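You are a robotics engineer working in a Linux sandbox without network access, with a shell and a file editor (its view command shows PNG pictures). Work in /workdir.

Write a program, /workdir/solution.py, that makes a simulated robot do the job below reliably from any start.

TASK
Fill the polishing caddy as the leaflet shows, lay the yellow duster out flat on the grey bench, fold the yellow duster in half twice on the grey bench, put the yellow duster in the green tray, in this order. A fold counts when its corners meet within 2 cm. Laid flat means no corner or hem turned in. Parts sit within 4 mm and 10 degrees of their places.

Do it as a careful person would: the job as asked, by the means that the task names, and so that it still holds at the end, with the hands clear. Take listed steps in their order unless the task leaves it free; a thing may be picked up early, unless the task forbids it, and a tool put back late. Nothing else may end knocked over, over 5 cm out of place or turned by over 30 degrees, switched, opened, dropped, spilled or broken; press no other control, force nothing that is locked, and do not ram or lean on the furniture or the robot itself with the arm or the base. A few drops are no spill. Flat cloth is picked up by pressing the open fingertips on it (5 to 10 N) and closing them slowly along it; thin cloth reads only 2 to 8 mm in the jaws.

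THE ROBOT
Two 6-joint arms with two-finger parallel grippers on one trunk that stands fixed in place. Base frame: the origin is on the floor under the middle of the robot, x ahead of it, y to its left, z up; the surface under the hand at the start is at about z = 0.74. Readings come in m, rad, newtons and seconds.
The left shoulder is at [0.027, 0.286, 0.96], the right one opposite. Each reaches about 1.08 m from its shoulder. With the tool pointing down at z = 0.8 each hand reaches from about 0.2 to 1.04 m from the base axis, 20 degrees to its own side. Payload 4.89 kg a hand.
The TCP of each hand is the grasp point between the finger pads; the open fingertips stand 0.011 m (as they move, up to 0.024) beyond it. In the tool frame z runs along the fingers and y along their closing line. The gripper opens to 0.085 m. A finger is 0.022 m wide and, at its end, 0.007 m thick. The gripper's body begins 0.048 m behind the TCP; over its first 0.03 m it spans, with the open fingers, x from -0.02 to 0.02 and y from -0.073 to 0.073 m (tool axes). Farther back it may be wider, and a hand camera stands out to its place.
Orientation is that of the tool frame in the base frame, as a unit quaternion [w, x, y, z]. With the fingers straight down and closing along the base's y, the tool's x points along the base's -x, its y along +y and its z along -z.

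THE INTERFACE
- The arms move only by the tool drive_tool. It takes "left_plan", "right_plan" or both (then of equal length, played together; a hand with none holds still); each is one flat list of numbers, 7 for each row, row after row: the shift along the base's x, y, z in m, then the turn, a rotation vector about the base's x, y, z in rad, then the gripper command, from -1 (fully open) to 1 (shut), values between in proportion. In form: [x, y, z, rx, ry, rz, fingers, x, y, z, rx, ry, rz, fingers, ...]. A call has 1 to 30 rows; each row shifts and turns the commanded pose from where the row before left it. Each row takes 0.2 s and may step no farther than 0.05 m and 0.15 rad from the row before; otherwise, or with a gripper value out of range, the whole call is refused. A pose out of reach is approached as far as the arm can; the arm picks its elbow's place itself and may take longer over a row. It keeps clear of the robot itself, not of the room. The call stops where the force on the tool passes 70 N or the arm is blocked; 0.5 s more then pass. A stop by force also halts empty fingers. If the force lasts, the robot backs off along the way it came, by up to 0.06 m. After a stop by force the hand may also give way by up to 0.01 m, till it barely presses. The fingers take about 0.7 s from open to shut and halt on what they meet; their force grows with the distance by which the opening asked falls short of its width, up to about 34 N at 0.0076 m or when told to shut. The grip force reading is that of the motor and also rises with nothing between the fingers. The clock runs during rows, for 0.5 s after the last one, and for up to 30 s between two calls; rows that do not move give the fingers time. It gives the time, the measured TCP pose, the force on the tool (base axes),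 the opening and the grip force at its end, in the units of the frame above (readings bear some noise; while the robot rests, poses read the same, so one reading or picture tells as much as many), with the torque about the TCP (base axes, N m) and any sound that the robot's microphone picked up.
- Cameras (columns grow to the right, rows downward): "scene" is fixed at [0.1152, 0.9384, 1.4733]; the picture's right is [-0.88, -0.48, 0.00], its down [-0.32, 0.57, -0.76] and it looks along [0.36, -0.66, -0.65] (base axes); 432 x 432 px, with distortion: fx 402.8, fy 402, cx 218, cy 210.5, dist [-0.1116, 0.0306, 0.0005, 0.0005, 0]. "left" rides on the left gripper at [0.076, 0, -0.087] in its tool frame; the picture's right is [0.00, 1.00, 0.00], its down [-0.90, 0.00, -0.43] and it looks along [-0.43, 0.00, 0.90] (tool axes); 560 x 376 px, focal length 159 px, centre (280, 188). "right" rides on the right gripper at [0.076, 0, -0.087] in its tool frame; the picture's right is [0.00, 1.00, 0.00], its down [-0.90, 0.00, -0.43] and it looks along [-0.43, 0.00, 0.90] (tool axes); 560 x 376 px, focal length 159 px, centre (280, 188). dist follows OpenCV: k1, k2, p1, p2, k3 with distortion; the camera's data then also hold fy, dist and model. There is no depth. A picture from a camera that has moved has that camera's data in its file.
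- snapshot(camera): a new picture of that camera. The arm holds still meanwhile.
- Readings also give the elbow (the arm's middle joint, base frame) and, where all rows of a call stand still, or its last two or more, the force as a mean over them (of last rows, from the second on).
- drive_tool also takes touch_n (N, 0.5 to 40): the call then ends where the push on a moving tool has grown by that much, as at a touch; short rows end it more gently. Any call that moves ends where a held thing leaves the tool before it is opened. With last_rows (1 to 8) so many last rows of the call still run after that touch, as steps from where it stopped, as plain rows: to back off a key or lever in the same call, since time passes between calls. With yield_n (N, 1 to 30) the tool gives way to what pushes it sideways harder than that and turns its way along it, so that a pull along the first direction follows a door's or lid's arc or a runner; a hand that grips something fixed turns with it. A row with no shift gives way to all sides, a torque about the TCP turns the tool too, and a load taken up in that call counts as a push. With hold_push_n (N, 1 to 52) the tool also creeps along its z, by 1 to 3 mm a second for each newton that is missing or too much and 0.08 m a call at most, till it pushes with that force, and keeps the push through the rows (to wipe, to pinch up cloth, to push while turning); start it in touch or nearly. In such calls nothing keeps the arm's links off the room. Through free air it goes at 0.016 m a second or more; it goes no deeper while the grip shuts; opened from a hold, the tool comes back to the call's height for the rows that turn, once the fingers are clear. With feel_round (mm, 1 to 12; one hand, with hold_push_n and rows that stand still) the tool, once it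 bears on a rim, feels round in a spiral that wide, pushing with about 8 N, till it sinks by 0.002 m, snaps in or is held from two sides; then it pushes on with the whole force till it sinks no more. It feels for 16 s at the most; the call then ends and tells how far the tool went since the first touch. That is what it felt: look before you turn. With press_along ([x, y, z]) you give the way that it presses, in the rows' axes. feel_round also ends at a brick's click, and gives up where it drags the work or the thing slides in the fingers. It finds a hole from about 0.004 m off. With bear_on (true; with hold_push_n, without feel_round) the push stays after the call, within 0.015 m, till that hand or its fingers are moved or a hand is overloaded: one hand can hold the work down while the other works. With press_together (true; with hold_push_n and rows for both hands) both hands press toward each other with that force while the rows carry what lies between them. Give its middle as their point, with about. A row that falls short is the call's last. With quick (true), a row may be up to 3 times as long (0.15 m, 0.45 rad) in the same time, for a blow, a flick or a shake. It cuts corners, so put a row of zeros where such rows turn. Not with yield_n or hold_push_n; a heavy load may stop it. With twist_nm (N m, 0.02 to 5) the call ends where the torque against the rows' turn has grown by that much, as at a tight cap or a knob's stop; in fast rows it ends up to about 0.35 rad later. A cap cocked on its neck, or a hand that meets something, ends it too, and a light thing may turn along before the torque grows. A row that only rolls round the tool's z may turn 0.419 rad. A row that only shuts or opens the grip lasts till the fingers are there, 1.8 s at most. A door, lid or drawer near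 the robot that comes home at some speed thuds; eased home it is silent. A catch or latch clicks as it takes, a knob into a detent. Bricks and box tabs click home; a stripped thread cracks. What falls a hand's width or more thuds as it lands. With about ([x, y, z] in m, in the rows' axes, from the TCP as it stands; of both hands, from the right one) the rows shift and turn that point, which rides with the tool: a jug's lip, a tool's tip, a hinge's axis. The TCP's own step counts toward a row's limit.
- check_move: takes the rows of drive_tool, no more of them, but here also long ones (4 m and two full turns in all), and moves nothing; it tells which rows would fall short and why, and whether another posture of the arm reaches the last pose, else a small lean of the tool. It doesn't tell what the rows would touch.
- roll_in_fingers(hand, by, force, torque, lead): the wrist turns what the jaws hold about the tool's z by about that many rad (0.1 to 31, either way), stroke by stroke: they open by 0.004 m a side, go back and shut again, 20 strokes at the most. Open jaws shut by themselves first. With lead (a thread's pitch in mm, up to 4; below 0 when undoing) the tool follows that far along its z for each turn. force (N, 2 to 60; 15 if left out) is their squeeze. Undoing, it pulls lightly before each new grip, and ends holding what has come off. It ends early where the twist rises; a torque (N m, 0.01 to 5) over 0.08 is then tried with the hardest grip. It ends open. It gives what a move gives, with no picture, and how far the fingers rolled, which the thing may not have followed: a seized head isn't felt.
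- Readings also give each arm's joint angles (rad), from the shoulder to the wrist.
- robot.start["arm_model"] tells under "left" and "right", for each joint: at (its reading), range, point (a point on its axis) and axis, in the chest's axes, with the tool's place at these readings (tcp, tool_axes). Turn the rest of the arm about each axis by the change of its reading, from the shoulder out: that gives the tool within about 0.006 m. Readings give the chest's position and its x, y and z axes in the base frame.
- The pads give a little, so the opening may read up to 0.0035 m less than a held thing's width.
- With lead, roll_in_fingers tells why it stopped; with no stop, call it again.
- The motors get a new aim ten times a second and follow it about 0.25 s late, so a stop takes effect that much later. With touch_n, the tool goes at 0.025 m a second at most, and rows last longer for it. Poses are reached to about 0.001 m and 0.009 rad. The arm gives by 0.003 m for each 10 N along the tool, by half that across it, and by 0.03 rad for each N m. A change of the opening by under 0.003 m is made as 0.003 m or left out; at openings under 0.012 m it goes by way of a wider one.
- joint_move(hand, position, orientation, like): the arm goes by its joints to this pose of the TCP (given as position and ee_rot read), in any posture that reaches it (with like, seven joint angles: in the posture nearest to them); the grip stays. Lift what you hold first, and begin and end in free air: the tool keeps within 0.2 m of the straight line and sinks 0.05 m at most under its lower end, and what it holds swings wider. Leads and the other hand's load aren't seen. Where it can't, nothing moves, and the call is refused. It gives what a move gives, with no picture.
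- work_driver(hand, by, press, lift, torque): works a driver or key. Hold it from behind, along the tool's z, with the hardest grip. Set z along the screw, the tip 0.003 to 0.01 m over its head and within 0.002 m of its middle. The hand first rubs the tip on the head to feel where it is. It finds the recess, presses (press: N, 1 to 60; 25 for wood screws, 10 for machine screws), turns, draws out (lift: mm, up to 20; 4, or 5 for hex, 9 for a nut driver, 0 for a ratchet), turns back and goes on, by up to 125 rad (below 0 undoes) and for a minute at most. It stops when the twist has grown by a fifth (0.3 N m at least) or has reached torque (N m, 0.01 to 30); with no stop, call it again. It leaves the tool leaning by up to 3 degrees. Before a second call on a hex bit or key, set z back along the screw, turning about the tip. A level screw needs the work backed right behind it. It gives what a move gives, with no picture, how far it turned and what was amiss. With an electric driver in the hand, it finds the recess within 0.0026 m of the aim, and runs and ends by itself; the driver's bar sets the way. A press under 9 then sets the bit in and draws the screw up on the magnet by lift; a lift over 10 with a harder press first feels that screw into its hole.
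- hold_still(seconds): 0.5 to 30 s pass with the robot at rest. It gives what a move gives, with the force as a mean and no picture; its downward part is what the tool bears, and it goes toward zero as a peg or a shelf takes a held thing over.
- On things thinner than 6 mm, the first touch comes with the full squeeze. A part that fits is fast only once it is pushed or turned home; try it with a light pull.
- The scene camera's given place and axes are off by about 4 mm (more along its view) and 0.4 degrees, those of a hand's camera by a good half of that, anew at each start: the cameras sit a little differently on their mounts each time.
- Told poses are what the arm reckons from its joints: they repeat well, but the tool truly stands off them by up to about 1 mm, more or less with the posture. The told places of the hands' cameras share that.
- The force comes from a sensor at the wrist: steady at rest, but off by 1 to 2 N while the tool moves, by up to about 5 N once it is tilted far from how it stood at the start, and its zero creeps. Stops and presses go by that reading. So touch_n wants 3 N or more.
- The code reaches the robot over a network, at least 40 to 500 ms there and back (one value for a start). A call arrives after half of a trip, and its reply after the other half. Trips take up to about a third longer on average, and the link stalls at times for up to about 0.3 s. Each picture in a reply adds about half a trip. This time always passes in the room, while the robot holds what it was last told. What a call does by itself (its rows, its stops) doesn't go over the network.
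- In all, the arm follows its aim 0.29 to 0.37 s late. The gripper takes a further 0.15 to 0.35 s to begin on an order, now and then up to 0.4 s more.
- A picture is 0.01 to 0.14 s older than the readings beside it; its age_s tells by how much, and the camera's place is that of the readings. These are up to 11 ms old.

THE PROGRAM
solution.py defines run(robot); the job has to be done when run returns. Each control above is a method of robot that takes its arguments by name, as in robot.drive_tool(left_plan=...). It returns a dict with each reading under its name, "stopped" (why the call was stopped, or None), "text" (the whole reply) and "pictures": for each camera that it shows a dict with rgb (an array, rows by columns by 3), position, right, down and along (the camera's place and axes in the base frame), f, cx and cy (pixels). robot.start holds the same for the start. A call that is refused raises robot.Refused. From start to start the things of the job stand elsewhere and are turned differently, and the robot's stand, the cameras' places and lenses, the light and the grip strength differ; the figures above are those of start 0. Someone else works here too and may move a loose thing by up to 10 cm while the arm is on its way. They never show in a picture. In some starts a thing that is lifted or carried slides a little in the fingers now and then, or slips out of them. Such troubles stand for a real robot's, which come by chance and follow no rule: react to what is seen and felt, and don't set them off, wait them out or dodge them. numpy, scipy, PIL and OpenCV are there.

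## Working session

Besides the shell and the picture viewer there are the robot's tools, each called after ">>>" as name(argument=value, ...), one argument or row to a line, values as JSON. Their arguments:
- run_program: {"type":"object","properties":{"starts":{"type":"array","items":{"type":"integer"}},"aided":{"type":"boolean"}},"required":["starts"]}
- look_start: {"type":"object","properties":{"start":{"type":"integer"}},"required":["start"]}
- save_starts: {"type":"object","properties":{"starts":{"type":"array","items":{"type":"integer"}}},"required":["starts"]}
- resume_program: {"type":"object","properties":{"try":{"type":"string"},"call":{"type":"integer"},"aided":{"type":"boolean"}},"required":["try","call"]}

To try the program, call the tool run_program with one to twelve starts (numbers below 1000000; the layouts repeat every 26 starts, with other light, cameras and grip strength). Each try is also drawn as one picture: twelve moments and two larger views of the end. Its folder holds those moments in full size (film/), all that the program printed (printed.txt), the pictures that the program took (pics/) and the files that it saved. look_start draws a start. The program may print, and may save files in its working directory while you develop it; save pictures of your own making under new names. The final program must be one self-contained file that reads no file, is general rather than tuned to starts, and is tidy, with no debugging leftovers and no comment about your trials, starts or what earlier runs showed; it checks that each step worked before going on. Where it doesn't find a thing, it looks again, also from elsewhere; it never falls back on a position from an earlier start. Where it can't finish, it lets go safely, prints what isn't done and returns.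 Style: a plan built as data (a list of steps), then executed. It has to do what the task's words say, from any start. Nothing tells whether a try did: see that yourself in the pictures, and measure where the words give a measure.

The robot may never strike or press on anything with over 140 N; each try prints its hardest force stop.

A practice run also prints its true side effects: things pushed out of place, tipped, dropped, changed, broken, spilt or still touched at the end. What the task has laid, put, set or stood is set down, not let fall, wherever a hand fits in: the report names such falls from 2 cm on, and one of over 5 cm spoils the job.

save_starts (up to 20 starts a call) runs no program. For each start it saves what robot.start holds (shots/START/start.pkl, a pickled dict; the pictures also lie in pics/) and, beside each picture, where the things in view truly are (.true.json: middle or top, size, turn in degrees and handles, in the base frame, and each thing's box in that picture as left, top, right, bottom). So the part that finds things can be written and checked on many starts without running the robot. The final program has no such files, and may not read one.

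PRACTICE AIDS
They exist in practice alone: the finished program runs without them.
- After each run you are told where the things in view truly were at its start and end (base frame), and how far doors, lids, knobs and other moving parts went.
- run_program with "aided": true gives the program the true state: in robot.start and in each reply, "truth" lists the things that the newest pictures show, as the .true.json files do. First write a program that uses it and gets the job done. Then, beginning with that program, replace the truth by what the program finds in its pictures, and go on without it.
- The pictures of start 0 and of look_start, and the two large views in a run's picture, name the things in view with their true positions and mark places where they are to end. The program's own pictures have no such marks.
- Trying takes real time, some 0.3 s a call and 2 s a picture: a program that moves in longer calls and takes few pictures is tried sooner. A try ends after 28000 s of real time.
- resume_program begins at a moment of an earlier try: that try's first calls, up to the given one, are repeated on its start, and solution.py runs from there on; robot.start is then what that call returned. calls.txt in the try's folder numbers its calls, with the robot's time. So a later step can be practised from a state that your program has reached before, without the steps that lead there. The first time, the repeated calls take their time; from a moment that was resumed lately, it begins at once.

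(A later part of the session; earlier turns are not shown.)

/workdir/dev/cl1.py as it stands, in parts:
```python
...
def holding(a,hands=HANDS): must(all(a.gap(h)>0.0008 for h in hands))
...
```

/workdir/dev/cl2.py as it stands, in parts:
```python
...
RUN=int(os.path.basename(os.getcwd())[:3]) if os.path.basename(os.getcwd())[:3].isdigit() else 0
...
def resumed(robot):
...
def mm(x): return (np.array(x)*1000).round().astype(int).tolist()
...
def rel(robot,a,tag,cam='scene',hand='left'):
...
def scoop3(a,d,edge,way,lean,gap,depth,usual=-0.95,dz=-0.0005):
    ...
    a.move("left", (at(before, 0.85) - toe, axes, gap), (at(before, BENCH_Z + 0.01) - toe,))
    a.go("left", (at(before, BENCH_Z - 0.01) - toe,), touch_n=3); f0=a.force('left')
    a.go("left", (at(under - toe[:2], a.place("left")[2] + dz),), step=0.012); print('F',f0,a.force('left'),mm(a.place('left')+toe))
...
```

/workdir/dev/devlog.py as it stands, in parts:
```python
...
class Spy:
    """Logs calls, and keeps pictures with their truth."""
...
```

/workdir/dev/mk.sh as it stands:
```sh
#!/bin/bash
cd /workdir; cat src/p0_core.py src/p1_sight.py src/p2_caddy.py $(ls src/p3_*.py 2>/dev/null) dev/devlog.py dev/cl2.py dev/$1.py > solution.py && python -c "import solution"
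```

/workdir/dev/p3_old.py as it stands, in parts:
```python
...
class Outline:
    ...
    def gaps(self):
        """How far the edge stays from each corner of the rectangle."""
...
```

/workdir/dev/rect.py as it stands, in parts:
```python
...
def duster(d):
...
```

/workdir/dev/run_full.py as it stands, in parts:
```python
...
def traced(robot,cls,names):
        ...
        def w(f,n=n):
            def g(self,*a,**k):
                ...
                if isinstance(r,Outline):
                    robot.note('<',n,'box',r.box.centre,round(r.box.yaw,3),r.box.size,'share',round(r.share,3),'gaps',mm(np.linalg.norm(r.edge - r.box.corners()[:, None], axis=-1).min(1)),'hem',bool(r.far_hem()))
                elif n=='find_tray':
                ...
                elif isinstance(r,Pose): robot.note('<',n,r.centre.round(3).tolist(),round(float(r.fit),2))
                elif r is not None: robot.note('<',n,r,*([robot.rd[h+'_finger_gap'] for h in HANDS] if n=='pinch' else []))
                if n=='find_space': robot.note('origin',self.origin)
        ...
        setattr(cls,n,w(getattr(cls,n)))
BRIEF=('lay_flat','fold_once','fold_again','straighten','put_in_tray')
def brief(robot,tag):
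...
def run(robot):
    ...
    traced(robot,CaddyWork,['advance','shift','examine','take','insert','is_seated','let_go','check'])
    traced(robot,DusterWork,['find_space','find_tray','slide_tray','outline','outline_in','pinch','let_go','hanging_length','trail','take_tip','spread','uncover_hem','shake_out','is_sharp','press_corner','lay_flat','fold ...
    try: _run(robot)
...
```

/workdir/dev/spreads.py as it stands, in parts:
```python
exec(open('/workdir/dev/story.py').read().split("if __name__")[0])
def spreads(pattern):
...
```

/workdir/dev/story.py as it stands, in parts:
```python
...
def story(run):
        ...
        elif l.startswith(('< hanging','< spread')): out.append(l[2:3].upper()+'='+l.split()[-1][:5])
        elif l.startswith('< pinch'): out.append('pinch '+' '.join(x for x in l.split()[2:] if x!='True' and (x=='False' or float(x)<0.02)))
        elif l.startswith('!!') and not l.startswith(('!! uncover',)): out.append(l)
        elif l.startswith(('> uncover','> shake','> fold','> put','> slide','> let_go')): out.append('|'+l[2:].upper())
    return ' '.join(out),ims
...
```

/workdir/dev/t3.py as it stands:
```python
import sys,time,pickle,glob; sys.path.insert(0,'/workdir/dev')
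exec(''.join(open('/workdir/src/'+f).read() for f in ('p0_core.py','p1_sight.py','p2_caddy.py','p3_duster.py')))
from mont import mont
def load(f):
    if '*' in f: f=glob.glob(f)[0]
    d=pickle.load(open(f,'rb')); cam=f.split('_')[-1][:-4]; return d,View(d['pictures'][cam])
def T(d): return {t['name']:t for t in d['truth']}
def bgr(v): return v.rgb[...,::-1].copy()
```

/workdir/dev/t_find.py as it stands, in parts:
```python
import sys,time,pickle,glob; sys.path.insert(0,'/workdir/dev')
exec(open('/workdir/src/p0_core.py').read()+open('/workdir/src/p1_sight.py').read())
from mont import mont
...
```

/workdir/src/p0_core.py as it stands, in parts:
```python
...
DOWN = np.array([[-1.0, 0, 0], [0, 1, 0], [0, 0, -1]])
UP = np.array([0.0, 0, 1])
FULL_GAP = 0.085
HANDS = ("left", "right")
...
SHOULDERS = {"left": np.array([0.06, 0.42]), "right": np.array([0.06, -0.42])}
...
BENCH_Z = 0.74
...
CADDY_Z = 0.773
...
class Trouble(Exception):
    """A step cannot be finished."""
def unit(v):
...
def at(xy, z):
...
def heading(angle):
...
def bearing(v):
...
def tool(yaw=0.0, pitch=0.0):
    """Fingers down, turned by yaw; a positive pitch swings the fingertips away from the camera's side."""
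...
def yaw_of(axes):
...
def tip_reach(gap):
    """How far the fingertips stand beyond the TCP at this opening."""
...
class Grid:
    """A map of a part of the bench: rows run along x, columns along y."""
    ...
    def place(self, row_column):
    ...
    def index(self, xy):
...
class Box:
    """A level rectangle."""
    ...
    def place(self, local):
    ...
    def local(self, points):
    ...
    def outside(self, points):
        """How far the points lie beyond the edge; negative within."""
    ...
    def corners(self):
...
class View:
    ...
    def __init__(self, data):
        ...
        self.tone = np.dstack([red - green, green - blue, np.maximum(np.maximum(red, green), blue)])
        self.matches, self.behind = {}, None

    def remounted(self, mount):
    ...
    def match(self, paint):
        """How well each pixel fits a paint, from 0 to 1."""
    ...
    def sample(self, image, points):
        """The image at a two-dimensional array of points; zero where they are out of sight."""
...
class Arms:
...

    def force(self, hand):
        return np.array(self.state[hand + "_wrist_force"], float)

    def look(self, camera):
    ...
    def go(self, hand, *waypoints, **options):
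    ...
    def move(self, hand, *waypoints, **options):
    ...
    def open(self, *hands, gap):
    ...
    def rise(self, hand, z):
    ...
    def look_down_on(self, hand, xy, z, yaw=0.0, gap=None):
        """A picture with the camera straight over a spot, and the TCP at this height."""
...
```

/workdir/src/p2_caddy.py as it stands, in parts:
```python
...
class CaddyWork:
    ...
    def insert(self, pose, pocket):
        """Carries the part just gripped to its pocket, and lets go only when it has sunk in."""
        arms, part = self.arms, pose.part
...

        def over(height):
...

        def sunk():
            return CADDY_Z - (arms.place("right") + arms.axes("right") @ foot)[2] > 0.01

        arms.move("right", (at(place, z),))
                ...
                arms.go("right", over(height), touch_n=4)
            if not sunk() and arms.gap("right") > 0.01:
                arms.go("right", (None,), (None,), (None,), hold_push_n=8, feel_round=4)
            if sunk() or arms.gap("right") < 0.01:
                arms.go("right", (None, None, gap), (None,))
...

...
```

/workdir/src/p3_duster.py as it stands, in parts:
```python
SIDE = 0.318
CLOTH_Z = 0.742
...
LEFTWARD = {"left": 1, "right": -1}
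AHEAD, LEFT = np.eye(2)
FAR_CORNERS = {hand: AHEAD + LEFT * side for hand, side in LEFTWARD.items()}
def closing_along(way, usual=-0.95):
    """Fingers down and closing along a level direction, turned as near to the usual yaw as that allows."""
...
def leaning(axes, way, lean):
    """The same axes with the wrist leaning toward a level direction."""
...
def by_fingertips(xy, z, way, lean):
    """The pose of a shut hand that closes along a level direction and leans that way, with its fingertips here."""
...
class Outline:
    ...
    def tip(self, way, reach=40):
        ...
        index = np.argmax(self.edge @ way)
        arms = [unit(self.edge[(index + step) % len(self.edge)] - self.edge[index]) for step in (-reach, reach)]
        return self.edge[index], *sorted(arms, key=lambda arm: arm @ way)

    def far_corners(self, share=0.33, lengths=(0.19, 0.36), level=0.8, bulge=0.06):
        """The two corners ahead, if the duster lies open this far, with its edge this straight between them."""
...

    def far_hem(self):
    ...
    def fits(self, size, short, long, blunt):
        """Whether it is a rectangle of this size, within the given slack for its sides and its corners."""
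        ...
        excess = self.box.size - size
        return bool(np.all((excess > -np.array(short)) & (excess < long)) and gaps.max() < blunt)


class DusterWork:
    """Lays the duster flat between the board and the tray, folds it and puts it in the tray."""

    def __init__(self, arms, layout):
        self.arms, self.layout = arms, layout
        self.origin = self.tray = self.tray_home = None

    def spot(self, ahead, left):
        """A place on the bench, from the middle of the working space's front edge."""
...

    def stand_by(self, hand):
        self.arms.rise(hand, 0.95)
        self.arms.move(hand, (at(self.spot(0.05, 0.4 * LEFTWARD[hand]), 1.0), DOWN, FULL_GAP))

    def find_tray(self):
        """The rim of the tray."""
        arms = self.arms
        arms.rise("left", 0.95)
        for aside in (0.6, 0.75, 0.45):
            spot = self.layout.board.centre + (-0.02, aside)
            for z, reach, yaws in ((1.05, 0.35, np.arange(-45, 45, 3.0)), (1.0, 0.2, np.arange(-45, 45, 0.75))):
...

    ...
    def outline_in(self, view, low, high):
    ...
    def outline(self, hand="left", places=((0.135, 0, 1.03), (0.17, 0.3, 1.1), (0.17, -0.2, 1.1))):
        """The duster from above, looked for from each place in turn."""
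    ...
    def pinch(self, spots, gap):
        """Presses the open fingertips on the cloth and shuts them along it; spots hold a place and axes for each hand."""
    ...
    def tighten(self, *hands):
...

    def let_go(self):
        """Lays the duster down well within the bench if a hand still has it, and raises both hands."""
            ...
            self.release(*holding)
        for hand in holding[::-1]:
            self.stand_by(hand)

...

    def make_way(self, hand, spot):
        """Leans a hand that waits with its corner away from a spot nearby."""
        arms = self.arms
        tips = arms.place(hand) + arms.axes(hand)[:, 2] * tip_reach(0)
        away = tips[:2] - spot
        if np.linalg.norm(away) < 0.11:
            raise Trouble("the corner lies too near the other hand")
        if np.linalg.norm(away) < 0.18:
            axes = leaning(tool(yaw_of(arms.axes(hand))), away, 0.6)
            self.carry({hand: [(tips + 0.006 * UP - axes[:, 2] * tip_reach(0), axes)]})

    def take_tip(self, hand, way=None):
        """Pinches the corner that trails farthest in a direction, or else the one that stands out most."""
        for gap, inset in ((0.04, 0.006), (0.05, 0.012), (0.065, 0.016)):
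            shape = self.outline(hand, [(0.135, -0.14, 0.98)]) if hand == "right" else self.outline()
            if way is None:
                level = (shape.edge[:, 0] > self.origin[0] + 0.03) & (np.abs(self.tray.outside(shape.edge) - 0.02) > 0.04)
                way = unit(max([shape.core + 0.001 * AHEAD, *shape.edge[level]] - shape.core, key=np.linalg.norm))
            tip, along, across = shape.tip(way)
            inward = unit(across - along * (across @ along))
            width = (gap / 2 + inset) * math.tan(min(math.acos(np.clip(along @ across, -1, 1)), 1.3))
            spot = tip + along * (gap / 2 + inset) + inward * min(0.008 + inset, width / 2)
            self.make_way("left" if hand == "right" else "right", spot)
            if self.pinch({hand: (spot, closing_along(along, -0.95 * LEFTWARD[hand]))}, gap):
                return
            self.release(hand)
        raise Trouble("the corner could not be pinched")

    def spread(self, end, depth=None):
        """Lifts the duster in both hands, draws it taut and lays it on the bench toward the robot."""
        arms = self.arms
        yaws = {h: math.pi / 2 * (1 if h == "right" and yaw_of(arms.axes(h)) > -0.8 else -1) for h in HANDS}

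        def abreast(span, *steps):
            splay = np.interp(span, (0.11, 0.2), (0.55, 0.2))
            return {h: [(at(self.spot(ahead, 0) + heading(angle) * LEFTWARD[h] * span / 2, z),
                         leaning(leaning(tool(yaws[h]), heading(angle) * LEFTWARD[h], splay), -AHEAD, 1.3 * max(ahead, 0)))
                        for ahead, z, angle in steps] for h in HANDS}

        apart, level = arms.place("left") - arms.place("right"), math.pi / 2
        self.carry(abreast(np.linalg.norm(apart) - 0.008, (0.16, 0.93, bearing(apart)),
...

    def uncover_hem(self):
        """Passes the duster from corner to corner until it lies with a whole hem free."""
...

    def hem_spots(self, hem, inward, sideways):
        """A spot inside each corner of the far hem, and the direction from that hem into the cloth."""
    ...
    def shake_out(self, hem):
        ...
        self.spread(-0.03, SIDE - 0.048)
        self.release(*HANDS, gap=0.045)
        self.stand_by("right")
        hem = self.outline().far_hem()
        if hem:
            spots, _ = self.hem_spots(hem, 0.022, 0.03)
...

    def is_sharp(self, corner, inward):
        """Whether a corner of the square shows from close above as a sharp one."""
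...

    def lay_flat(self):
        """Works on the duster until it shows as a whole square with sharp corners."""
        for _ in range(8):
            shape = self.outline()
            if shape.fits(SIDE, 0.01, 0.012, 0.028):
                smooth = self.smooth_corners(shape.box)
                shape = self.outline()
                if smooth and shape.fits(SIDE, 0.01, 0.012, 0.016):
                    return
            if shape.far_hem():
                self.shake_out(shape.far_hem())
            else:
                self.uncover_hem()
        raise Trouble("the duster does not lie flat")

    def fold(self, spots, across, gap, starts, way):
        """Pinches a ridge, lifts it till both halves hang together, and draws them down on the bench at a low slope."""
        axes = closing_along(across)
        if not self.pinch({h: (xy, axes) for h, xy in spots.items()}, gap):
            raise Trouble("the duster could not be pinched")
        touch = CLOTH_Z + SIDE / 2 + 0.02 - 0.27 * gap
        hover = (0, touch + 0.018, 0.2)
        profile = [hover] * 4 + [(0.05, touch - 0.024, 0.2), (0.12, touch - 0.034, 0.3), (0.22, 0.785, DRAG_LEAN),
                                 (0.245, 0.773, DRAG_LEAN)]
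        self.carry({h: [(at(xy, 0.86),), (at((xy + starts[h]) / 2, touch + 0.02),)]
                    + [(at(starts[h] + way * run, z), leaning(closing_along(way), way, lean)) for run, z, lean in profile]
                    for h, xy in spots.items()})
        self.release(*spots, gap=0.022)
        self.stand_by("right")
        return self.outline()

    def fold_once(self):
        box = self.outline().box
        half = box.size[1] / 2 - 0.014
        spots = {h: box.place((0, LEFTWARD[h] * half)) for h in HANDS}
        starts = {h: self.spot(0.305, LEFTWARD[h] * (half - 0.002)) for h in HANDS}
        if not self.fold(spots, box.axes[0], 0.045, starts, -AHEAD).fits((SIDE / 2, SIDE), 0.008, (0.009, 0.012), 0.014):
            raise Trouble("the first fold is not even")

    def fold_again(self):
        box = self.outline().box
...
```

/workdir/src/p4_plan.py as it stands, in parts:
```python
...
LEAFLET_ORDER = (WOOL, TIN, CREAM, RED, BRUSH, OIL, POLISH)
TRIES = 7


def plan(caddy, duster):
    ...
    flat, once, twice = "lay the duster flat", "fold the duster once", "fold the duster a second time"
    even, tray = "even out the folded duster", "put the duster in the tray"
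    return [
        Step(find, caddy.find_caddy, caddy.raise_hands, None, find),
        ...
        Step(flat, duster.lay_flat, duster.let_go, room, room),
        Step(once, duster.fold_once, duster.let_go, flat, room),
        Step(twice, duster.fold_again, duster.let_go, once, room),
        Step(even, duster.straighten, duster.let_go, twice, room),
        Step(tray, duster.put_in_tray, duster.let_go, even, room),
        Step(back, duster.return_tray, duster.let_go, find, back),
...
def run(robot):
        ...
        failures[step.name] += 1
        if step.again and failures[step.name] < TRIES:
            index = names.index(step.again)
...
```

View /workdir/view/a.png

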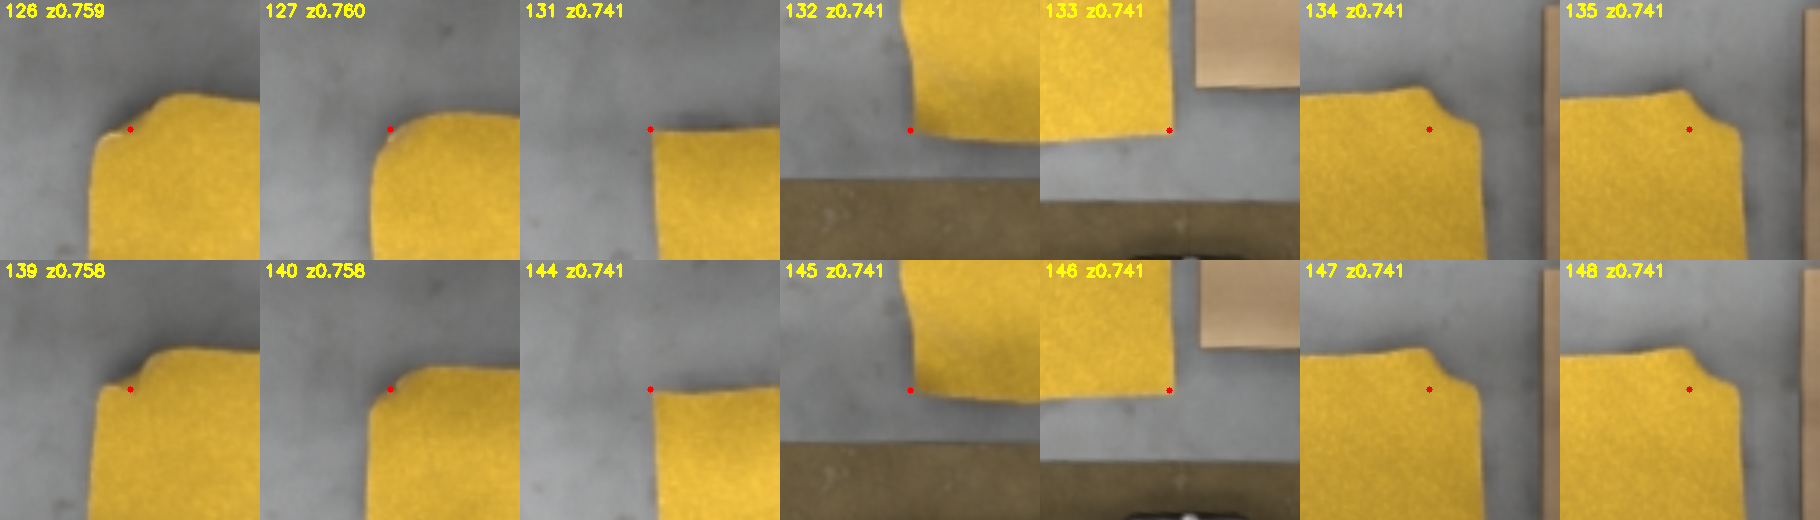

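```bash
cd /workdir; python - <<'E'
p='/workdir/src/p3_duster.py'; s=open(p).read()
def sub(old,new,count=1):
    global s
    assert s.count(old)>=1,old
    s=s.replace(old,new,count)
def between(a,b,new):
    global s
    i=s.index(a); j=s.index(b,i) if b else len(s)
    s=s[:i]+new+s[j:]

sub('''        arms = [unit(self.edge[(index + step) % len(self.edge)] - self.edge[index]) for step in (-reach, reach)]
        return self.edge[index], *sorted(arms, key=lambda arm: arm @ way)
''','''        arms = [unit(self.edge[(index + step) % len(self.edge)] - self.edge[index]) for step in (-reach, reach)]
        return self.edge[index], *sorted(arms, key=lambda arm: arm @ (way + 0.4 * AHEAD))
''')
sub("lengths=(0.19, 0.36)","lengths=(0.22, 0.36)")
sub('''        return bool(np.all((excess > -np.array(short)) & (excess < long)) and gaps.max() < blunt)
''','''        return bool(np.all((excess > -np.array(short)) & (excess < long)) and gaps.max() < blunt)

    def is_open(self, blunt=0.028):
        return self.fits(SIDE, 0.01, 0.012, blunt)

    def is_halved(self):
        return self.fits((SIDE / 2, SIDE), 0.008, (0.009, 0.012), 0.014)

    def is_quartered(self, slack=0.0):
        return self.fits(SIDE / 2, 0.01, np.array((0.015, 0.01)) + slack, 0.016 + slack)
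''')
between('    def stand_by(self, hand):','    def find_tray','''    def stand_by(self, hand):
        """Takes a hand up and out to its own side; aside first if the other arm is over it."""
        arms = self.arms
        arms.rise(hand, 0.95)
        if arms.place(hand)[2] < 0.94:
            arms.go(hand, (arms.place(hand) + at(0.12 * LEFT * LEFTWARD[hand], 0),))
            arms.rise(hand, 0.95)
        arms.go(hand, (at(self.spot(0.05, 0.4 * LEFTWARD[hand]), 1.0), DOWN, FULL_GAP))

''')
sub('''    def let_go(self):''','''    def leave(self, *hands, gap=0.04):
        """Lets go, clears the view and gives the duster's outline."""
        self.release(*hands, gap=gap)
        self.stand_by("right")
        return self.outline()

    def let_go(self):''')
sub('''        for hand in holding[::-1]:
            self.stand_by(hand)''','''        for hand in holding:
            self.stand_by(hand)''')
between('    def make_way(','    def spread(','''    def make_way(self, hand, spot):
        """Where the other hand waits with its corner near the spot that this hand goes to, it leans away."""
        arms, other = self.arms, "left" if hand == "right" else "right"
        if not self.holds(other):
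            return
        tips = arms.fingertips(other)
        away, aside = tips[:2] - spot, heading(bearing(spot - SHOULDERS[hand]) - LEFTWARD[hand] * math.pi / 2)
        if np.linalg.norm(away) < 0.11 or away @ aside < 0.09:
            raise Trouble("the other hand is in the way")
        if np.linalg.norm(away) < 0.18:
            axes = leaning(tool(yaw_of(arms.axes(other))), away, 0.6)
            self.carry({other: [(tips + 0.006 * UP - axes[:, 2] * tip_reach(0), axes)]})

    def take_tips(self, ways):
        """Pinches, with each hand named, the corner that lies farthest in its direction."""
        for gap, inset, least in ((0.04, 0.006, 0.0017), (0.05, 0.012, 0.0017), (0.065, 0.016, 0.0)):
            shape = self.outline() if "left" in ways else self.outline("right", [(0.135, -0.14, 0.98)])
            spots = {}
            for hand, way in ways.items():
                tip, along, across = shape.tip(way)
                inward = unit(across - along * (across @ along))
                width = (gap / 2 + inset) * math.tan(min(math.acos(np.clip(along @ across, -1, 1)), 1.3))
                spot = tip + along * (gap / 2 + inset) + inward * min(0.008 + inset, width / 2)
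                spots[hand] = spot, closing_along(along, -0.95 * LEFTWARD[hand])
                self.make_way(hand, spot)
            if self.pinch(spots, gap) and min(self.arms.gap(h) for h in ways) > least:
                return
            self.release(*ways)
            if len(ways) > 1:
                self.stand_by("right")
        raise Trouble("the corner could not be pinched")

    def take_ends(self, shape):
        """Takes the corner that stands out most in the left hand, and the one that then trails last in the right."""
        level = (shape.edge[:, 0] > self.origin[0] + 0.03) & (np.abs(self.tray.outside(shape.edge) - 0.02) > 0.04)
        way = unit(max([shape.core + 0.001 * AHEAD, *shape.edge[level]] - shape.core, key=np.linalg.norm))
        for _ in range(3):
            self.take_tips({"left": way})
            if self.trail() > 0.25:
                self.take_tips({"right": -LEFT})
                return
            self.release("left")
            self.stand_by("right")
            way = -LEFT
        raise Trouble("no corner came free")

''')
between('    def uncover_hem(','    def hem_spots(','')
sub('''        self.release(*HANDS, gap=0.045)
        self.stand_by("right")
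        hem = self.outline().far_hem()
''','''        hem = self.leave(*HANDS, gap=0.045).far_hem()
''')
between('    def is_sharp(',None,'''    def lay_flat(self):
        """Passes the duster from corner to corner until a whole hem lies free, and then shakes it out."""
        passed_on = False
        for _ in range(12):
            shape = self.outline()
            if self.holds("right") and (passed_on or shape.far_corners()):
                shape = self.leave("right")
            if shape.is_open():
                return
            if shape.far_hem():
                self.shake_out(shape.far_hem())
                continue
            passed_on = self.holds("right")
            if passed_on:
                self.take_tips({"left": AHEAD - 0.1 * LEFT})
            elif shape.far_corners():
                self.take_tips(FAR_CORNERS)
            else:
                self.take_ends(shape)
            self.spread(0.06)
            self.release("left")
        raise Trouble("the duster does not lie flat")

    def is_sharp(self, corner, inward):
        """Whether a corner of the square shows from close above as a sharp one."""
        view = self.arms.look_down_on("left", corner, 0.88, -math.pi / 2, FULL_GAP)
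        near = self.outline_in(view, corner - 0.07, corner + 0.07)
        return bool(near) and np.dot(*near.tip(-inward, 15)[1:]) > -0.4

    def stroke(self, edge, inward):
        """Strokes a curled edge outward with the shut fingers and presses it down."""
        arms, z = self.arms, BENCH_Z + 0.007 + tip_reach(0)
        arms.move("left", (at(edge + 0.055 * inward, 0.88), DOWN, 0.0), (at(edge + 0.055 * inward, z),))
        arms.go("left", (at(edge + 0.014 * inward, z),), step=0.015)
        arms.go("left", (at(edge + 0.014 * inward, z - 0.012),), touch_n=4)
        arms.rise("left", 0.88)

    def stretch(self, edge, inward):
        """Presses the fingers on the cloth and opens them, so that one holds it while the other wipes over a curled edge."""
        arms, start = self.arms, edge + 0.048 * inward
        arms.move("left", (at(start, 0.88), closing_along(inward), 0.0), (at(start, 0.762 + tip_reach(0)),))
        arms.go("left", (at(start, 0.755),), touch_n=3)
        z = arms.place("left")[2]
        wipe = [(at(start - inward * gap / 2, z), None, gap) for gap in np.arange(0.008, 0.05, 0.008)]
        arms.go("left", (None,), (None,), *wipe, (None,), (None,), hold_push_n=7)
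        arms.rise("left", 0.88)

    def flatten(self, corner, inward):
        """Works on a corner until it is sharp; False if it stays curled."""
        for remedy in (self.stroke, self.stretch):
            if self.is_sharp(corner, inward):
                return True
            remedy(corner, inward)
        return self.is_sharp(corner, inward)

    def smooth_corners(self):
        """Flattens every corner; shaking the duster out anew turns it over, and brings one that is tucked under on top."""
        for last in (False, False, False, True):
            box = self.outline().box
            sharp = all(self.flatten(corner, unit(box.centre - corner)) for corner in box.corners())
            shape = self.outline()
            if sharp and shape.is_open(0.016):
                return
            if shape.far_hem() and not last:
                self.shake_out(shape.far_hem())
            self.lay_flat()
        raise Trouble("a corner stays turned in")

    def fold_once(self):
        """Pinches the middle of both side hems, lifts till both halves hang together, and draws them down at a low slope."""
        shape = self.outline()
        if not shape.is_open():
            raise Trouble("the duster does not lie flat")
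        box, gap = shape.box, 0.045
        half = box.size[1] / 2 - 0.014
        spots = {h: box.place((0, LEFTWARD[h] * half)) for h in HANDS}
        starts = {h: self.spot(0.305, LEFTWARD[h] * (half - 0.002)) for h in HANDS}
        if not self.pinch({h: (spots[h], closing_along(box.axes[0])) for h in HANDS}, gap):
            raise Trouble("the duster could not be pinched")
        touch = CLOTH_Z + SIDE / 2 + 0.008
        profile = [(0, touch + 0.018, 0.2)] * 4 + [(0.05, touch - 0.024, 0.2), (0.12, touch - 0.034, 0.3),
                                                   (0.22, 0.785, 0.6), (0.245, 0.773, 0.6)]
        self.carry({h: [(at(spots[h], 0.86),), (at((spots[h] + starts[h]) / 2, touch + 0.02),)]
                    + [(at(starts[h] - AHEAD * run, z), leaning(closing_along(AHEAD), -AHEAD, lean)) for run, z, lean in profile]
                    for h in HANDS})
        if not self.leave(*HANDS, gap=0.022).is_halved():
            raise Trouble("the first fold is not even")

    def scoop(self, box, lean, depth, gap=0.045):
        """Slides the lower finger of the leaning left hand under the duster's left edge, and shuts the hand."""
        arms = self.arms
        axes = leaning(closing_along(box.axes[1]), box.axes[1], lean)
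        toe = axes[:, 2] * tip_reach(gap) - axes[:, 1] * np.sign(axes[2, 1]) * (gap / 2 + 0.007)
        before, under = (box.place((0.002, box.size[1] / 2 + beyond)) for beyond in (0.012, -depth))
        arms.move("left", (at(before, 0.85) - toe, axes, gap), (at(before, BENCH_Z + 0.01) - toe,))
        arms.go("left", (at(before, BENCH_Z - 0.01) - toe,), touch_n=3)
        arms.go("left", (at(under - toe[:2], arms.place("left")[2] - 0.0005),), step=0.012)
        arms.go("left", (None, None, 0.0), (None,))
        if self.tighten("left"):
            return True
        self.release("left")
        return False

    def lead(self, box, profile):
        """Takes the left fingertips along a rectangle's middle; each point is (way to the left, height, lean)."""
        self.carry({"left": [by_fingertips(box.place((0.002, left)), z, box.axes[1], lean) for left, z, lean in profile]})

    def turn_end_over(self, box):
        """Lays the gripped left end on the right one; where a layer has stayed behind, lays it back and gives False."""
        held = box.local(self.arms.fingertips("left"))[1]
        self.lead(box, [(0.095, 0.805, 0.3), (0.064, 0.856, 0.0)])
        view = self.arms.look("left")
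        corner = Grid((0.052, 0.125), (0.07, 0.148), 0.002)
        behind = np.dstack([box.place(corner.xy), np.full(corner.shape, CLOTH_Z)])
        whole = view.sample(view.match("duster in shade"), behind).mean() < 0.3
        self.lead(box, [(0.001, 0.867, -0.3), (-0.052, 0.848, -0.6), (0.016 - held, 0.808, -0.8), (-0.012 - held, 0.76, -0.8)]
                  if whole else [(0.095, 0.805, 0.3), (held, 0.752, 0.6)])
        self.release("left", gap=0.022)
        return whole

    def fold_again(self):
        """Takes both layers by the middle of the left end and turns that end over."""
        for lean, depth in ((0.4, 0.012), (0.55, 0.018), (0.3, 0.01), (0.45, 0.016)):
            shape = self.outline()
            if not shape.is_halved():
                raise Trouble("the first fold has not held")
            if self.scoop(shape.box, lean, depth) and self.turn_end_over(shape.box):
                if not self.outline().is_quartered():
                    raise Trouble("the second fold is not even")
                return
        raise Trouble("both layers could not be gripped")

    def put_in_tray(self):
        """Takes the duster by its last fold and draws it over the rim, so low that its layers stay on each other."""
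        tray = self.find_tray()
        if not any(self.scoop(self.outline().box, 0.9, depth) for depth in (0.018, 0.022, 0.014)):
            raise Trouble("the folded duster could not be gripped")
        self.lead(tray, [(-0.19, 0.79, 0.6), (-0.11, 0.84, 0.3), (-0.03, 0.84, 0.2), (0.005, 0.815, 0.2),
                         (0.035, 0.785, 0.2), (0.06, 0.757, 0.2)])
        self.release("left", gap=0.022)
        self.check_tray()

    def check_tray(self):
        tray = self.find_tray()
        shape = self.outline_in(self.arms.look("left"), tray.centre - 0.25, tray.centre + 0.25)
        if not shape or tray.outside(shape.edge).max() > 0:
            raise Trouble("the duster is not in the tray")
        if not shape.is_quartered(0.004):
            raise Trouble("the duster has not stayed folded")
''')
open(p,'w').write(s)

p='/workdir/src/p0_core.py'; s=open(p).read()
sub('''        self.matches, self.behind = {}, None
''','''        burnt_out = self.rgb[..., :2] > 247
        self.tone[..., :2][burnt_out] = self.tone[..., :2][burnt_out].clip(0.02)
        self.matches, self.behind = {}, None
''')
sub('''    def force(self, hand):
        return np.array(self.state[hand + "_wrist_force"], float)
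''','''    def fingertips(self, hand):
        return self.place(hand) + self.axes(hand)[:, 2] * tip_reach(self.asked[hand])
''')
open(p,'w').write(s)

p='/workdir/src/p2_caddy.py'; s=open(p).read()
sub('''"""Carries the part just gripped to its pocket, and lets go only when it has sunk in."""''','''"""Carries the part just gripped to its pocket and sets it in; where it stays on the rim, aims once more."""''')
sub('''        def sunk():
            return CADDY_Z - (arms.place("right") + arms.axes("right") @ foot)[2] > 0.01
''','''        def depth():
            return CADDY_Z - (arms.place("right") + arms.axes("right") @ foot)[2]
''')
sub('''if not sunk() and arms.gap("right") > 0.01:''','''if depth() < 0.01 and arms.gap("right") > 0.01:''')
sub('''if sunk() or arms.gap("right") < 0.01:''','''if abs(depth()) > 0.003 or arms.gap("right") < 0.01:''')
open(p,'w').write(s)

p='/workdir/src/p4_plan.py'; s=open(p).read()
sub('TRIES = 7\n','TRIES = 7\nPATIENCE = 2400\n')
sub('''    even, tray = "even out the folded duster", "put the duster in the tray"
''','''    tray = "put the duster in the tray"
''')
sub('''        Step(once, duster.fold_once''','''        Step("smooth the duster's corners", duster.smooth_corners, duster.let_go, flat, None),
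        Step(once, duster.fold_once''')
sub('''        Step(even, duster.straighten, duster.let_go, twice, room),
        Step(tray, duster.put_in_tray, duster.let_go, even, room),''','''        Step(tray, duster.put_in_tray, duster.let_go, twice, room),''')
sub('''failures[step.name] < TRIES:''','''failures[step.name] < TRIES and arms.state["time"] < PATIENCE:''')
open(p,'w').write(s)
E
grep -n "force(" src/*.py; python dev/t_seat.py '065_*'; grep -n -A12 "> insert" runs/065_start41/log.txt | grep -A14 "cream" | cut -c1-230 | head -50
```

```text
steel wool 22 min share 0.73
    (0.87, 0.73, '32') [ 0.   -0.03  0.28] [138, 137, 140]
    (0.87, 0.98, '26') [ 0.01 -0.04  0.41] [140, 145, 146]
    (0.88, 0.98, '39') [ 0.01 -0.04  0.39] [152, 140, 131]
    (0.91, 0.98, '43') [ 0.01 -0.05  0.39] [133, 129, 127]
    (0.91, 1.0, '45') [-0.01 -0.04  0.36] [141, 129, 118]
wax tin 24 min share 0.62
    (0.91, 0.88, '32') [-0.12  0.05  0.14] [109, 124, 116]
    (0.94, 0.94, '32') [-0.19  0.07  0.1 ] [125, 151, 137]
    (0.97, 0.75, '45') [-0.15  0.06  0.03] [121, 127, 106]
    (0.98, 0.79, '35') [-0.15  0.07  0.05] [105, 117, 101]
    (0.98, 0.79, '51') [-0.1   0.05  0.12] [142, 151, 127]
cream pot 24 min share 0.94
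    (0.86, 0.96, '47') [ 0.02 -0.02  0.73] [250, 246, 236]
    (0.92, 0.98, '41') [-0.03  0.02  0.8 ] [243, 242, 235]
    (0.98, 1.0, '49') [0.08 0.11 0.63] [215, 200, 177]
    (0.99, 0.96, '26') [0.07 0.12 0.65] [218, 210, 183]
    (0.99, 0.96, '32') [0.07 0.11 0.62] [213, 198, 173]
red pot 24 min share 0.71
    (0.93, 0.81, '51') [ 0.51 -0.    0.73] [255, 153, 133]
    (0.94, 0.73, '47') [ 0.43 -0.01  0.47] [193, 128, 121]
    (0.96, 0.79, '32') [ 0.48 -0.01  0.51] [171, 110, 111]
    (0.98, 0.77, '32') [ 0.65 -0.01  0.77] [238, 127, 125]
    (0.98, 0.77, '51') [ 0.42 -0.01  0.45] [206, 134, 118]
brush 24 min share 0.79
    (0.83, 0.83, '39') [0.18 0.16 0.1 ] [122, 91, 69]
    (0.86, 0.85, '51') [0.19 0.17 0.1 ] [115, 90, 65]
    (0.86, 0.88, '43') [0.19 0.15 0.09] [98, 78, 60]
    (0.9, 0.81, '49') [0.19 0.16 0.07] [116, 94, 78]
    (0.9, 0.85, '26') [0.18 0.15 0.07] [110, 93, 77]
oil bottle 24 min share 0.92
    (0.84, 1.0, '45') [ 0.04 -0.   -0.37] [128, 116, 106]
    (0.86, 0.99, '45') [ 0.05  0.01 -0.72] [89, 81, 72]
    (0.88, 0.96, '32') [ 0.07  0.01 -0.82] [71, 71, 70]
    (0.88, 0.99, '32') [ 0.06 -0.01 -0.61] [103, 103, 102]
    (0.93, 0.98, '26') [ 0.07 -0.01 -0.5 ] [112, 113, 114]
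polish bottle 24 min share 0.98
    (0.62, 1.0, '45') [0.01 0.02 0.34] [180, 164, 142]
    (0.63, 1.0, '32') [0.04 0.05 0.39] [171, 164, 153]
    (0.64, 1.0, '45') [-0.03 -0.02  0.77] [246, 232, 210]
    (0.65, 1.0, '32') [0.04 0.01 0.74] [222, 217, 208]
    (0.69, 0.99, '35') [0.03 0.04 0.42] [165, 153, 137]
116:   > insert ('cream pot', [0.512, -0.316, 0.77], [0.0, 0.0, 1.0], 1.0)
117-#98 t=159.8 real=292 drive_tool {'right_plan': 3} right:p=[0.5129, -0.3161, 0.9221] F=[0.4, -0.5, -1.5] gap=0.0304 gf=40.6
118-#99 t=162.0 real=298 drive_tool {'right_plan': 7} right:p=[0.7158, -0.3196, 0.8374] F=[-0.1, -0.1, -0.8] gap=0.0304 gf=41.0
119-#100 t=163.2 real=300 drive_tool {'right_plan': 1, 'touch_n': 4} right:p=[0.7151, -0.3177, 0.8252] F=[0.5, -0.2, -0.9] gap=0.0304 gf=40.6
120-#101 t=164.8 real=303 drive_tool {'right_plan': 1, 'touch_n': 4} right:p=[0.7152, -0.3178, 0.8112] F=[0.4, -0.3, 0.8] gap=0.0304 gf=41.1 STOP stopped in row 1 (right hand): the force on the tool changed by as much as was asked
121-#102 t=182.1 real=349 drive_tool {'right_plan': 3, 'hold_push_n': 8, 'feel_round': 4} right:p=[0.7151, -0.3171, 0.8116] F=[-0.2, -6.1, 5.9] gap=0.0304 gf=40.5 TEXT the right tool went since the first touch: [-0.0001, 0.0006, 0
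122-#103 t=183.4 real=353 drive_tool {'right_plan': 3} right:p=[0.7141, -0.3148, 0.9183] F=[-0.3, 0.7, -1.2] gap=0.0304 gf=40.8
123-#104 t=185.3 real=356 drive_tool {'right_plan': 2} right:p=[0.7141, -0.2448, 0.9206] F=[0.3, -0.2, -0.4] gap=0.0304 gf=40.8
124-#105 t= real=357 snapshot {'camera': 'right'}  snap032
125-#106 t=187.9 real=362 drive_tool {'right_plan': 4} right:p=[0.7153, -0.3177, 0.8372] F=[-0.3, -0.2, -0.2] gap=0.0304 gf=40.8
126-#107 t=189.1 real=363 drive_tool {'right_plan': 1, 'touch_n': 4} right:p=[0.7165, -0.3177, 0.8253] F=[-0.1, 0.2, 0.5] gap=0.0304 gf=40.7
127-#108 t=190.6 real=366 drive_tool {'right_plan': 1, 'touch_n': 4} right:p=[0.7159, -0.3179, 0.8118] F=[-0.2, 1.0, 0.5] gap=0.0304 gf=40.9 STOP stopped in row 1 (right hand): the force on the tool changed by as much as was asked
128-#109 t=208.0 real=408 drive_tool {'right_plan': 3, 'hold_push_n': 8, 'feel_round': 4} right:p=[0.7164, -0.3178, 0.8117] F=[-0.8, 0.1, 7.0] gap=0.0304 gf=40.9 TEXT the right tool went since the first touch: [0.0004, 0.0001, 0.0
--
167:   > insert ('cream pot', [0.576, -0.189, 0.77], [0.0, 0.0, 1.0], 1.0)
168-#140 t=252.1 real=480 drive_tool {'right_plan': 3} right:p=[0.5758, -0.1891, 0.8991] F=[-0.7, -0.1, -1.3] gap=0.0317 gf=41.0
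169-#141 t=254.0 real=483 drive_tool {'right_plan': 6} right:p=[0.7153, -0.3176, 0.8375] F=[-0.6, -0.7, -1.1] gap=0.0317 gf=40.8
170-#142 t=255.2 real=485 drive_tool {'right_plan': 1, 'touch_n': 4} right:p=[0.715, -0.3174, 0.8257] F=[-0.1, 0.0, -0.4] gap=0.0317 gf=41.1
171-#143 t=257.1 real=488 drive_tool {'right_plan': 1, 'touch_n': 4} right:p=[0.7153, -0.3175, 0.8022] F=[-0.3, -0.4, 0.2] gap=0.0317 gf=40.4 STOP stopped in row 1 (right hand): the force on the tool changed by as much as was aske
172-#144 t=258.6 real=490 drive_tool {'right_plan': 2} right:p=[0.7153, -0.3175, 0.8022] F=[-0.2, -0.8, -0.5] gap=0.0422 gf=0.1
173-#145 t=259.9 real=491 drive_tool {'right_plan': 3} right:p=[0.7145, -0.3175, 0.9002] F=[-0.3, -0.5, -0.9] gap=0.0422 gf=0.0
174-   > is_seated cream pot
175-#146 t=260.9 real=492 drive_tool {'right_plan': 2} right:p=[0.7129, -0.2419, 0.8999] F=[0.0, -0.4, 0.1] gap=0.0422 gf=0.0
176-#147 t= real=493 snapshot {'camera': 'right'}  snap042
177-   < is_seated True
178-   < advance True
179-#148 t=264.2 real=496 drive_tool {'right_plan': 12} right:p=[0.6904, -0.2313, 1.0696] F=[-0.1, -0.5, 0.3] gap=0.0851 gf=0.0
--
195:   > insert ('red pot', [0.61, -0.365, 0.77], [0.0, 0.0, 1.0], 1.0)
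196-#161 t=284.0 real=519 drive_tool {'right_plan': 3} right:p=[0.61, -0.365, 0.9103] F=[0.2, 0.3, -1.2] gap=0.032 gf=40.2
197-#162 t=285.6 real=521 drive_tool {'right_plan': 5} right:p=[0.7153, -0.2697, 0.8382] F=[-0.2, 0.7, -1.0] gap=0.032 gf=40.3
198-#163 t=286.9 real=522 drive_tool {'right_plan': 1, 'touch_n': 4} right:p=[0.716, -0.2711, 0.8242] F=[-0.2, -0.3, -0.6] gap=0.032 gf=40.7
199-#164 t=288.8 real=524 drive_tool {'right_plan': 1, 'touch_n': 4} right:p=[0.7162, -0.2699, 0.8019] F=[0.2, 0.2, 0.6] gap=0.032 gf=41.1 STOP stopped in row 1 (right hand): the force on the tool changed by as much as was asked; 
200-#165 t=290.2 real=525 drive_tool {'right_plan': 2} right:p=[0.7161, -0.2699, 0.8019] F=[0.1, 0.4, -0.5] gap=0.0422 gf=0.1
201-#166 t=291.5 real=526 drive_tool {'right_plan': 3} right:p=[0.7155, -0.27, 0.8999] F=[0.1, -0.2, -0.7] gap=0.0422 gf=0.0
202-   > is_seated red pot
```

```bash
cd /workdir; python - <<'E'
p='dev/run_full.py'; s=open(p).read()
s=s.replace("'take_tip','spread','uncover_hem','shake_out','is_sharp','press_corner','lay_flat','fold_once','fold_again','scoop','straighten','put_in_tray','check_tray'","'take_tips','take_ends','spread','shake_out','is_sharp','stroke','stretch','lay_flat','smooth_corners','fold_once','fold_again','scoop','turn_end_over','put_in_tray','check_tray'")
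s=s.replace("BRIEF=('lay_flat','fold_once','fold_again','straighten','put_in_tray')","BRIEF=('smooth_corners','fold_once','fold_again','put_in_tray')")
s=s.replace("if n=='pinch' else","if n in('pinch','scoop') else").replace("'hem',bool(r.far_hem())","'hem',bool(r.far_hem()),'broad',bool(r.far_corners())")
open(p,'w').write(s)
p='dev/story.py'; s=open(p).read()
s=s.replace("('> uncover','> shake','> fold','> put','> slide','> let_go')","('> take_ends','> shake','> fold','> put','> slide','> let_go','> smooth','> stroke','> stretch')").replace("elif l.startswith('< pinch')","elif l.startswith(('< scoop','< turn_end')): out.append(l[2:])\n        elif l.startswith('< pinch')")
open(p,'w').write(s)
p='dev/cl2.py'; s=open(p).read()
s=s.replace("a.force('left')","a.state['left_wrist_force']")
open(p,'w').write(s)
E
cat > dev/exp32.py <<'E'
def run(robot):
    robot=Spy(robot); a=resumed(robot); d=DusterWork(a,None); h='left'
    d.origin=np.array([0.445,0.097])
    tin=np.array([0.564,-0.113])
    a.move('right',(at(tin,0.9),tool(0),0.07),(at(tin,0.79),)); a.go('right',(None,None,0.0),(None,)); a.move('right',(at(tin,1.0),),(at((0.5,-0.35),1.05),))
    def show(tag):
        shape=d.outline(); box=shape.box; rel(robot,a,tag); print('   ',mm(box.centre),mm(box.size),mm(np.linalg.norm(shape.edge - box.corners()[:, None], axis=-1).min(1))); return box
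    try: d.fold_again()
    except Trouble as t: print(t)
    box=show('folded')
    edge=box.place((0,-box.size[1]/2))
    V=RUN%2
    for k in range(2):
        [d.stroke,d.stretch][(k+V)%2](edge,box.axes[1]); box=show(['stroke','stretch'][(k+V)%2])
    c=box.place((box.size[0]/2-0.016,0.016-box.size[1]/2))
    a.move(h,(at(c,0.88),DOWN,0.0),(at(c,0.8),)); a.go(h,(at(c,0.76),),touch_n=4); a.rise(h,0.88); show('pat')
    d.find_tray=lambda: (a.look_down_on(h,np.array([0.655,0.464]),1.0),Box((0.655,0.464),math.radians(-2),(0.23,0.23)))[1]
    try: d.put_in_tray()
    except Trouble as t: print(t)
    rel(robot,a,'end','left')
E
bash dev/mk.sh exp32
```

```text
(no output)
```

>>> resume_program(
  try="041_start11",
  call=210,
  aided=true,
)

```text
start 11: the program ran to its end; ended at 540 s after 61 calls; force stops 0; side effects: caddy wax is still touched; picture: runs/071_start11/film.png
truly, at the start (base frame, m): green wax tin middle [0.564, -0.113, 0.767], turned 115.0 degrees; steel wool roll middle [0.527, -0.213, 0.773], turned -90.0 degrees; red touch-up pot middle [0.505, -0.281, 0.769], turned 140.0 degrees; cream touch-up pot middle [0.5, -0.404, 0.756], turned -1.0 degrees; blue polish bottle middle [0.635, -0.171, 0.797], turned -71.0 degrees; orange oil bottle middle [0.572, -0.361, 0.795], turned 58.0 degrees; round dusting brush middle [0.61, -0.31, 0.801], turned -90.0 degrees; yellow duster middle [0.645, 0.101, 0.762], its own corners [[0.706, 0.128, 0.744], [0.728, 0.044, 0.742], [0.65, 0.128, 0.789], [0.571, 0.176, 0.746]], 20% lying open; grey bench top [0.845, 0.1, 0.74], turned -90.0 degrees; duster tray top [0.655, 0.464, 0.744], turned -92.0 degrees; caddy board middle [0.655, -0.23, 0.751], turned -90.0 degrees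; polishing caddy middle [0.74, -0.23, 0.761], turned -90.0 degrees
truly, at the end (base frame, m): green wax tin middle [0.5, -0.351, 1.026], turned 115.0 degrees; steel wool roll middle [0.527, -0.213, 0.773], turned -90.0 degrees; red touch-up pot middle [0.505, -0.281, 0.769], turned 140.0 degrees; cream touch-up pot middle [0.5, -0.404, 0.756], turned -1.0 degrees; blue polish bottle middle [0.635, -0.171, 0.797], turned -71.0 degrees; orange oil bottle middle [0.572, -0.361, 0.795], turned 58.0 degrees; yellow duster middle [0.666, 0.463, 0.749], its own corners [[0.737, 0.377, 0.752], [0.738, 0.403, 0.757], [0.738, 0.387, 0.745], [0.737, 0.385, 0.75]], 26% lying open; grey bench top [0.845, 0.1, 0.74], turned -90.0 degrees; duster tray top [0.655, 0.464, 0.744], turned -92.0 degrees; green tray middle [0.655, 0.464, 0.751], turned -92.0 degrees; teal painting t-shirt middle [0.851, 0.687, 0.771], its own corners (two of the hem, then the upper outer ends) [[0.817, 0.674, 0.747], [0.844, 0.671, 0.741], [0.908, 0.602, 0.741], [0.823, 0.789, 0.741]], the middle of its top edge [0.894, 0.705, 0.742], 21% lying open; caddy board middle [0.655, -0.23, 0.751], turned -90.0 degrees; polishing caddy middle [0.74, -0.23, 0.761], turned -90.0 degrees
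folded xy 9 3d 18 shift [2, -2] [[1, -6, -1], [1, 4, 10], [-2, 1, -8], [-1, 2, -3]] tcp [6, -160, -282] top 0.761 gap 0.0847
    [583, 13] [161, 166] [4, 8, 5, 6]
stretch xy 5 3d 20 shift [3, 0] [[2, -3, -1], [0, 2, 12], [-2, -1, -8], [-2, 1, -2]] tcp [6, -184, -281] top 0.761 gap 0.0847
    [584, -12] [167, 164] [4, 8, 7, 3]
stroke xy 5 3d 19 shift [3, 0] [[2, -3, -1], [0, 2, 11], [-2, -1, -8], [-2, 1, -3]] tcp [6, -184, -282] top 0.76 gap 0.0847
    [592, -11] [184, 164] [19, 8, 8, 2]
pat xy 4 3d 13 shift [3, -1] [[2, -2, -1], [1, 2, 9], [-2, 0, -4], [-1, 1, -3]] tcp [6, -184, -284] top 0.76 gap 0.0851
    [579, -11] [172, 166] [4, 14, 6, 5]
end xy 26 3d 26 shift [0, 4] [[-1, -11, 1], [0, 15, 6], [0, -1, -6], [-1, -3, -1]] tcp [7, -76, -249] top 0.773 gap 0.022
```

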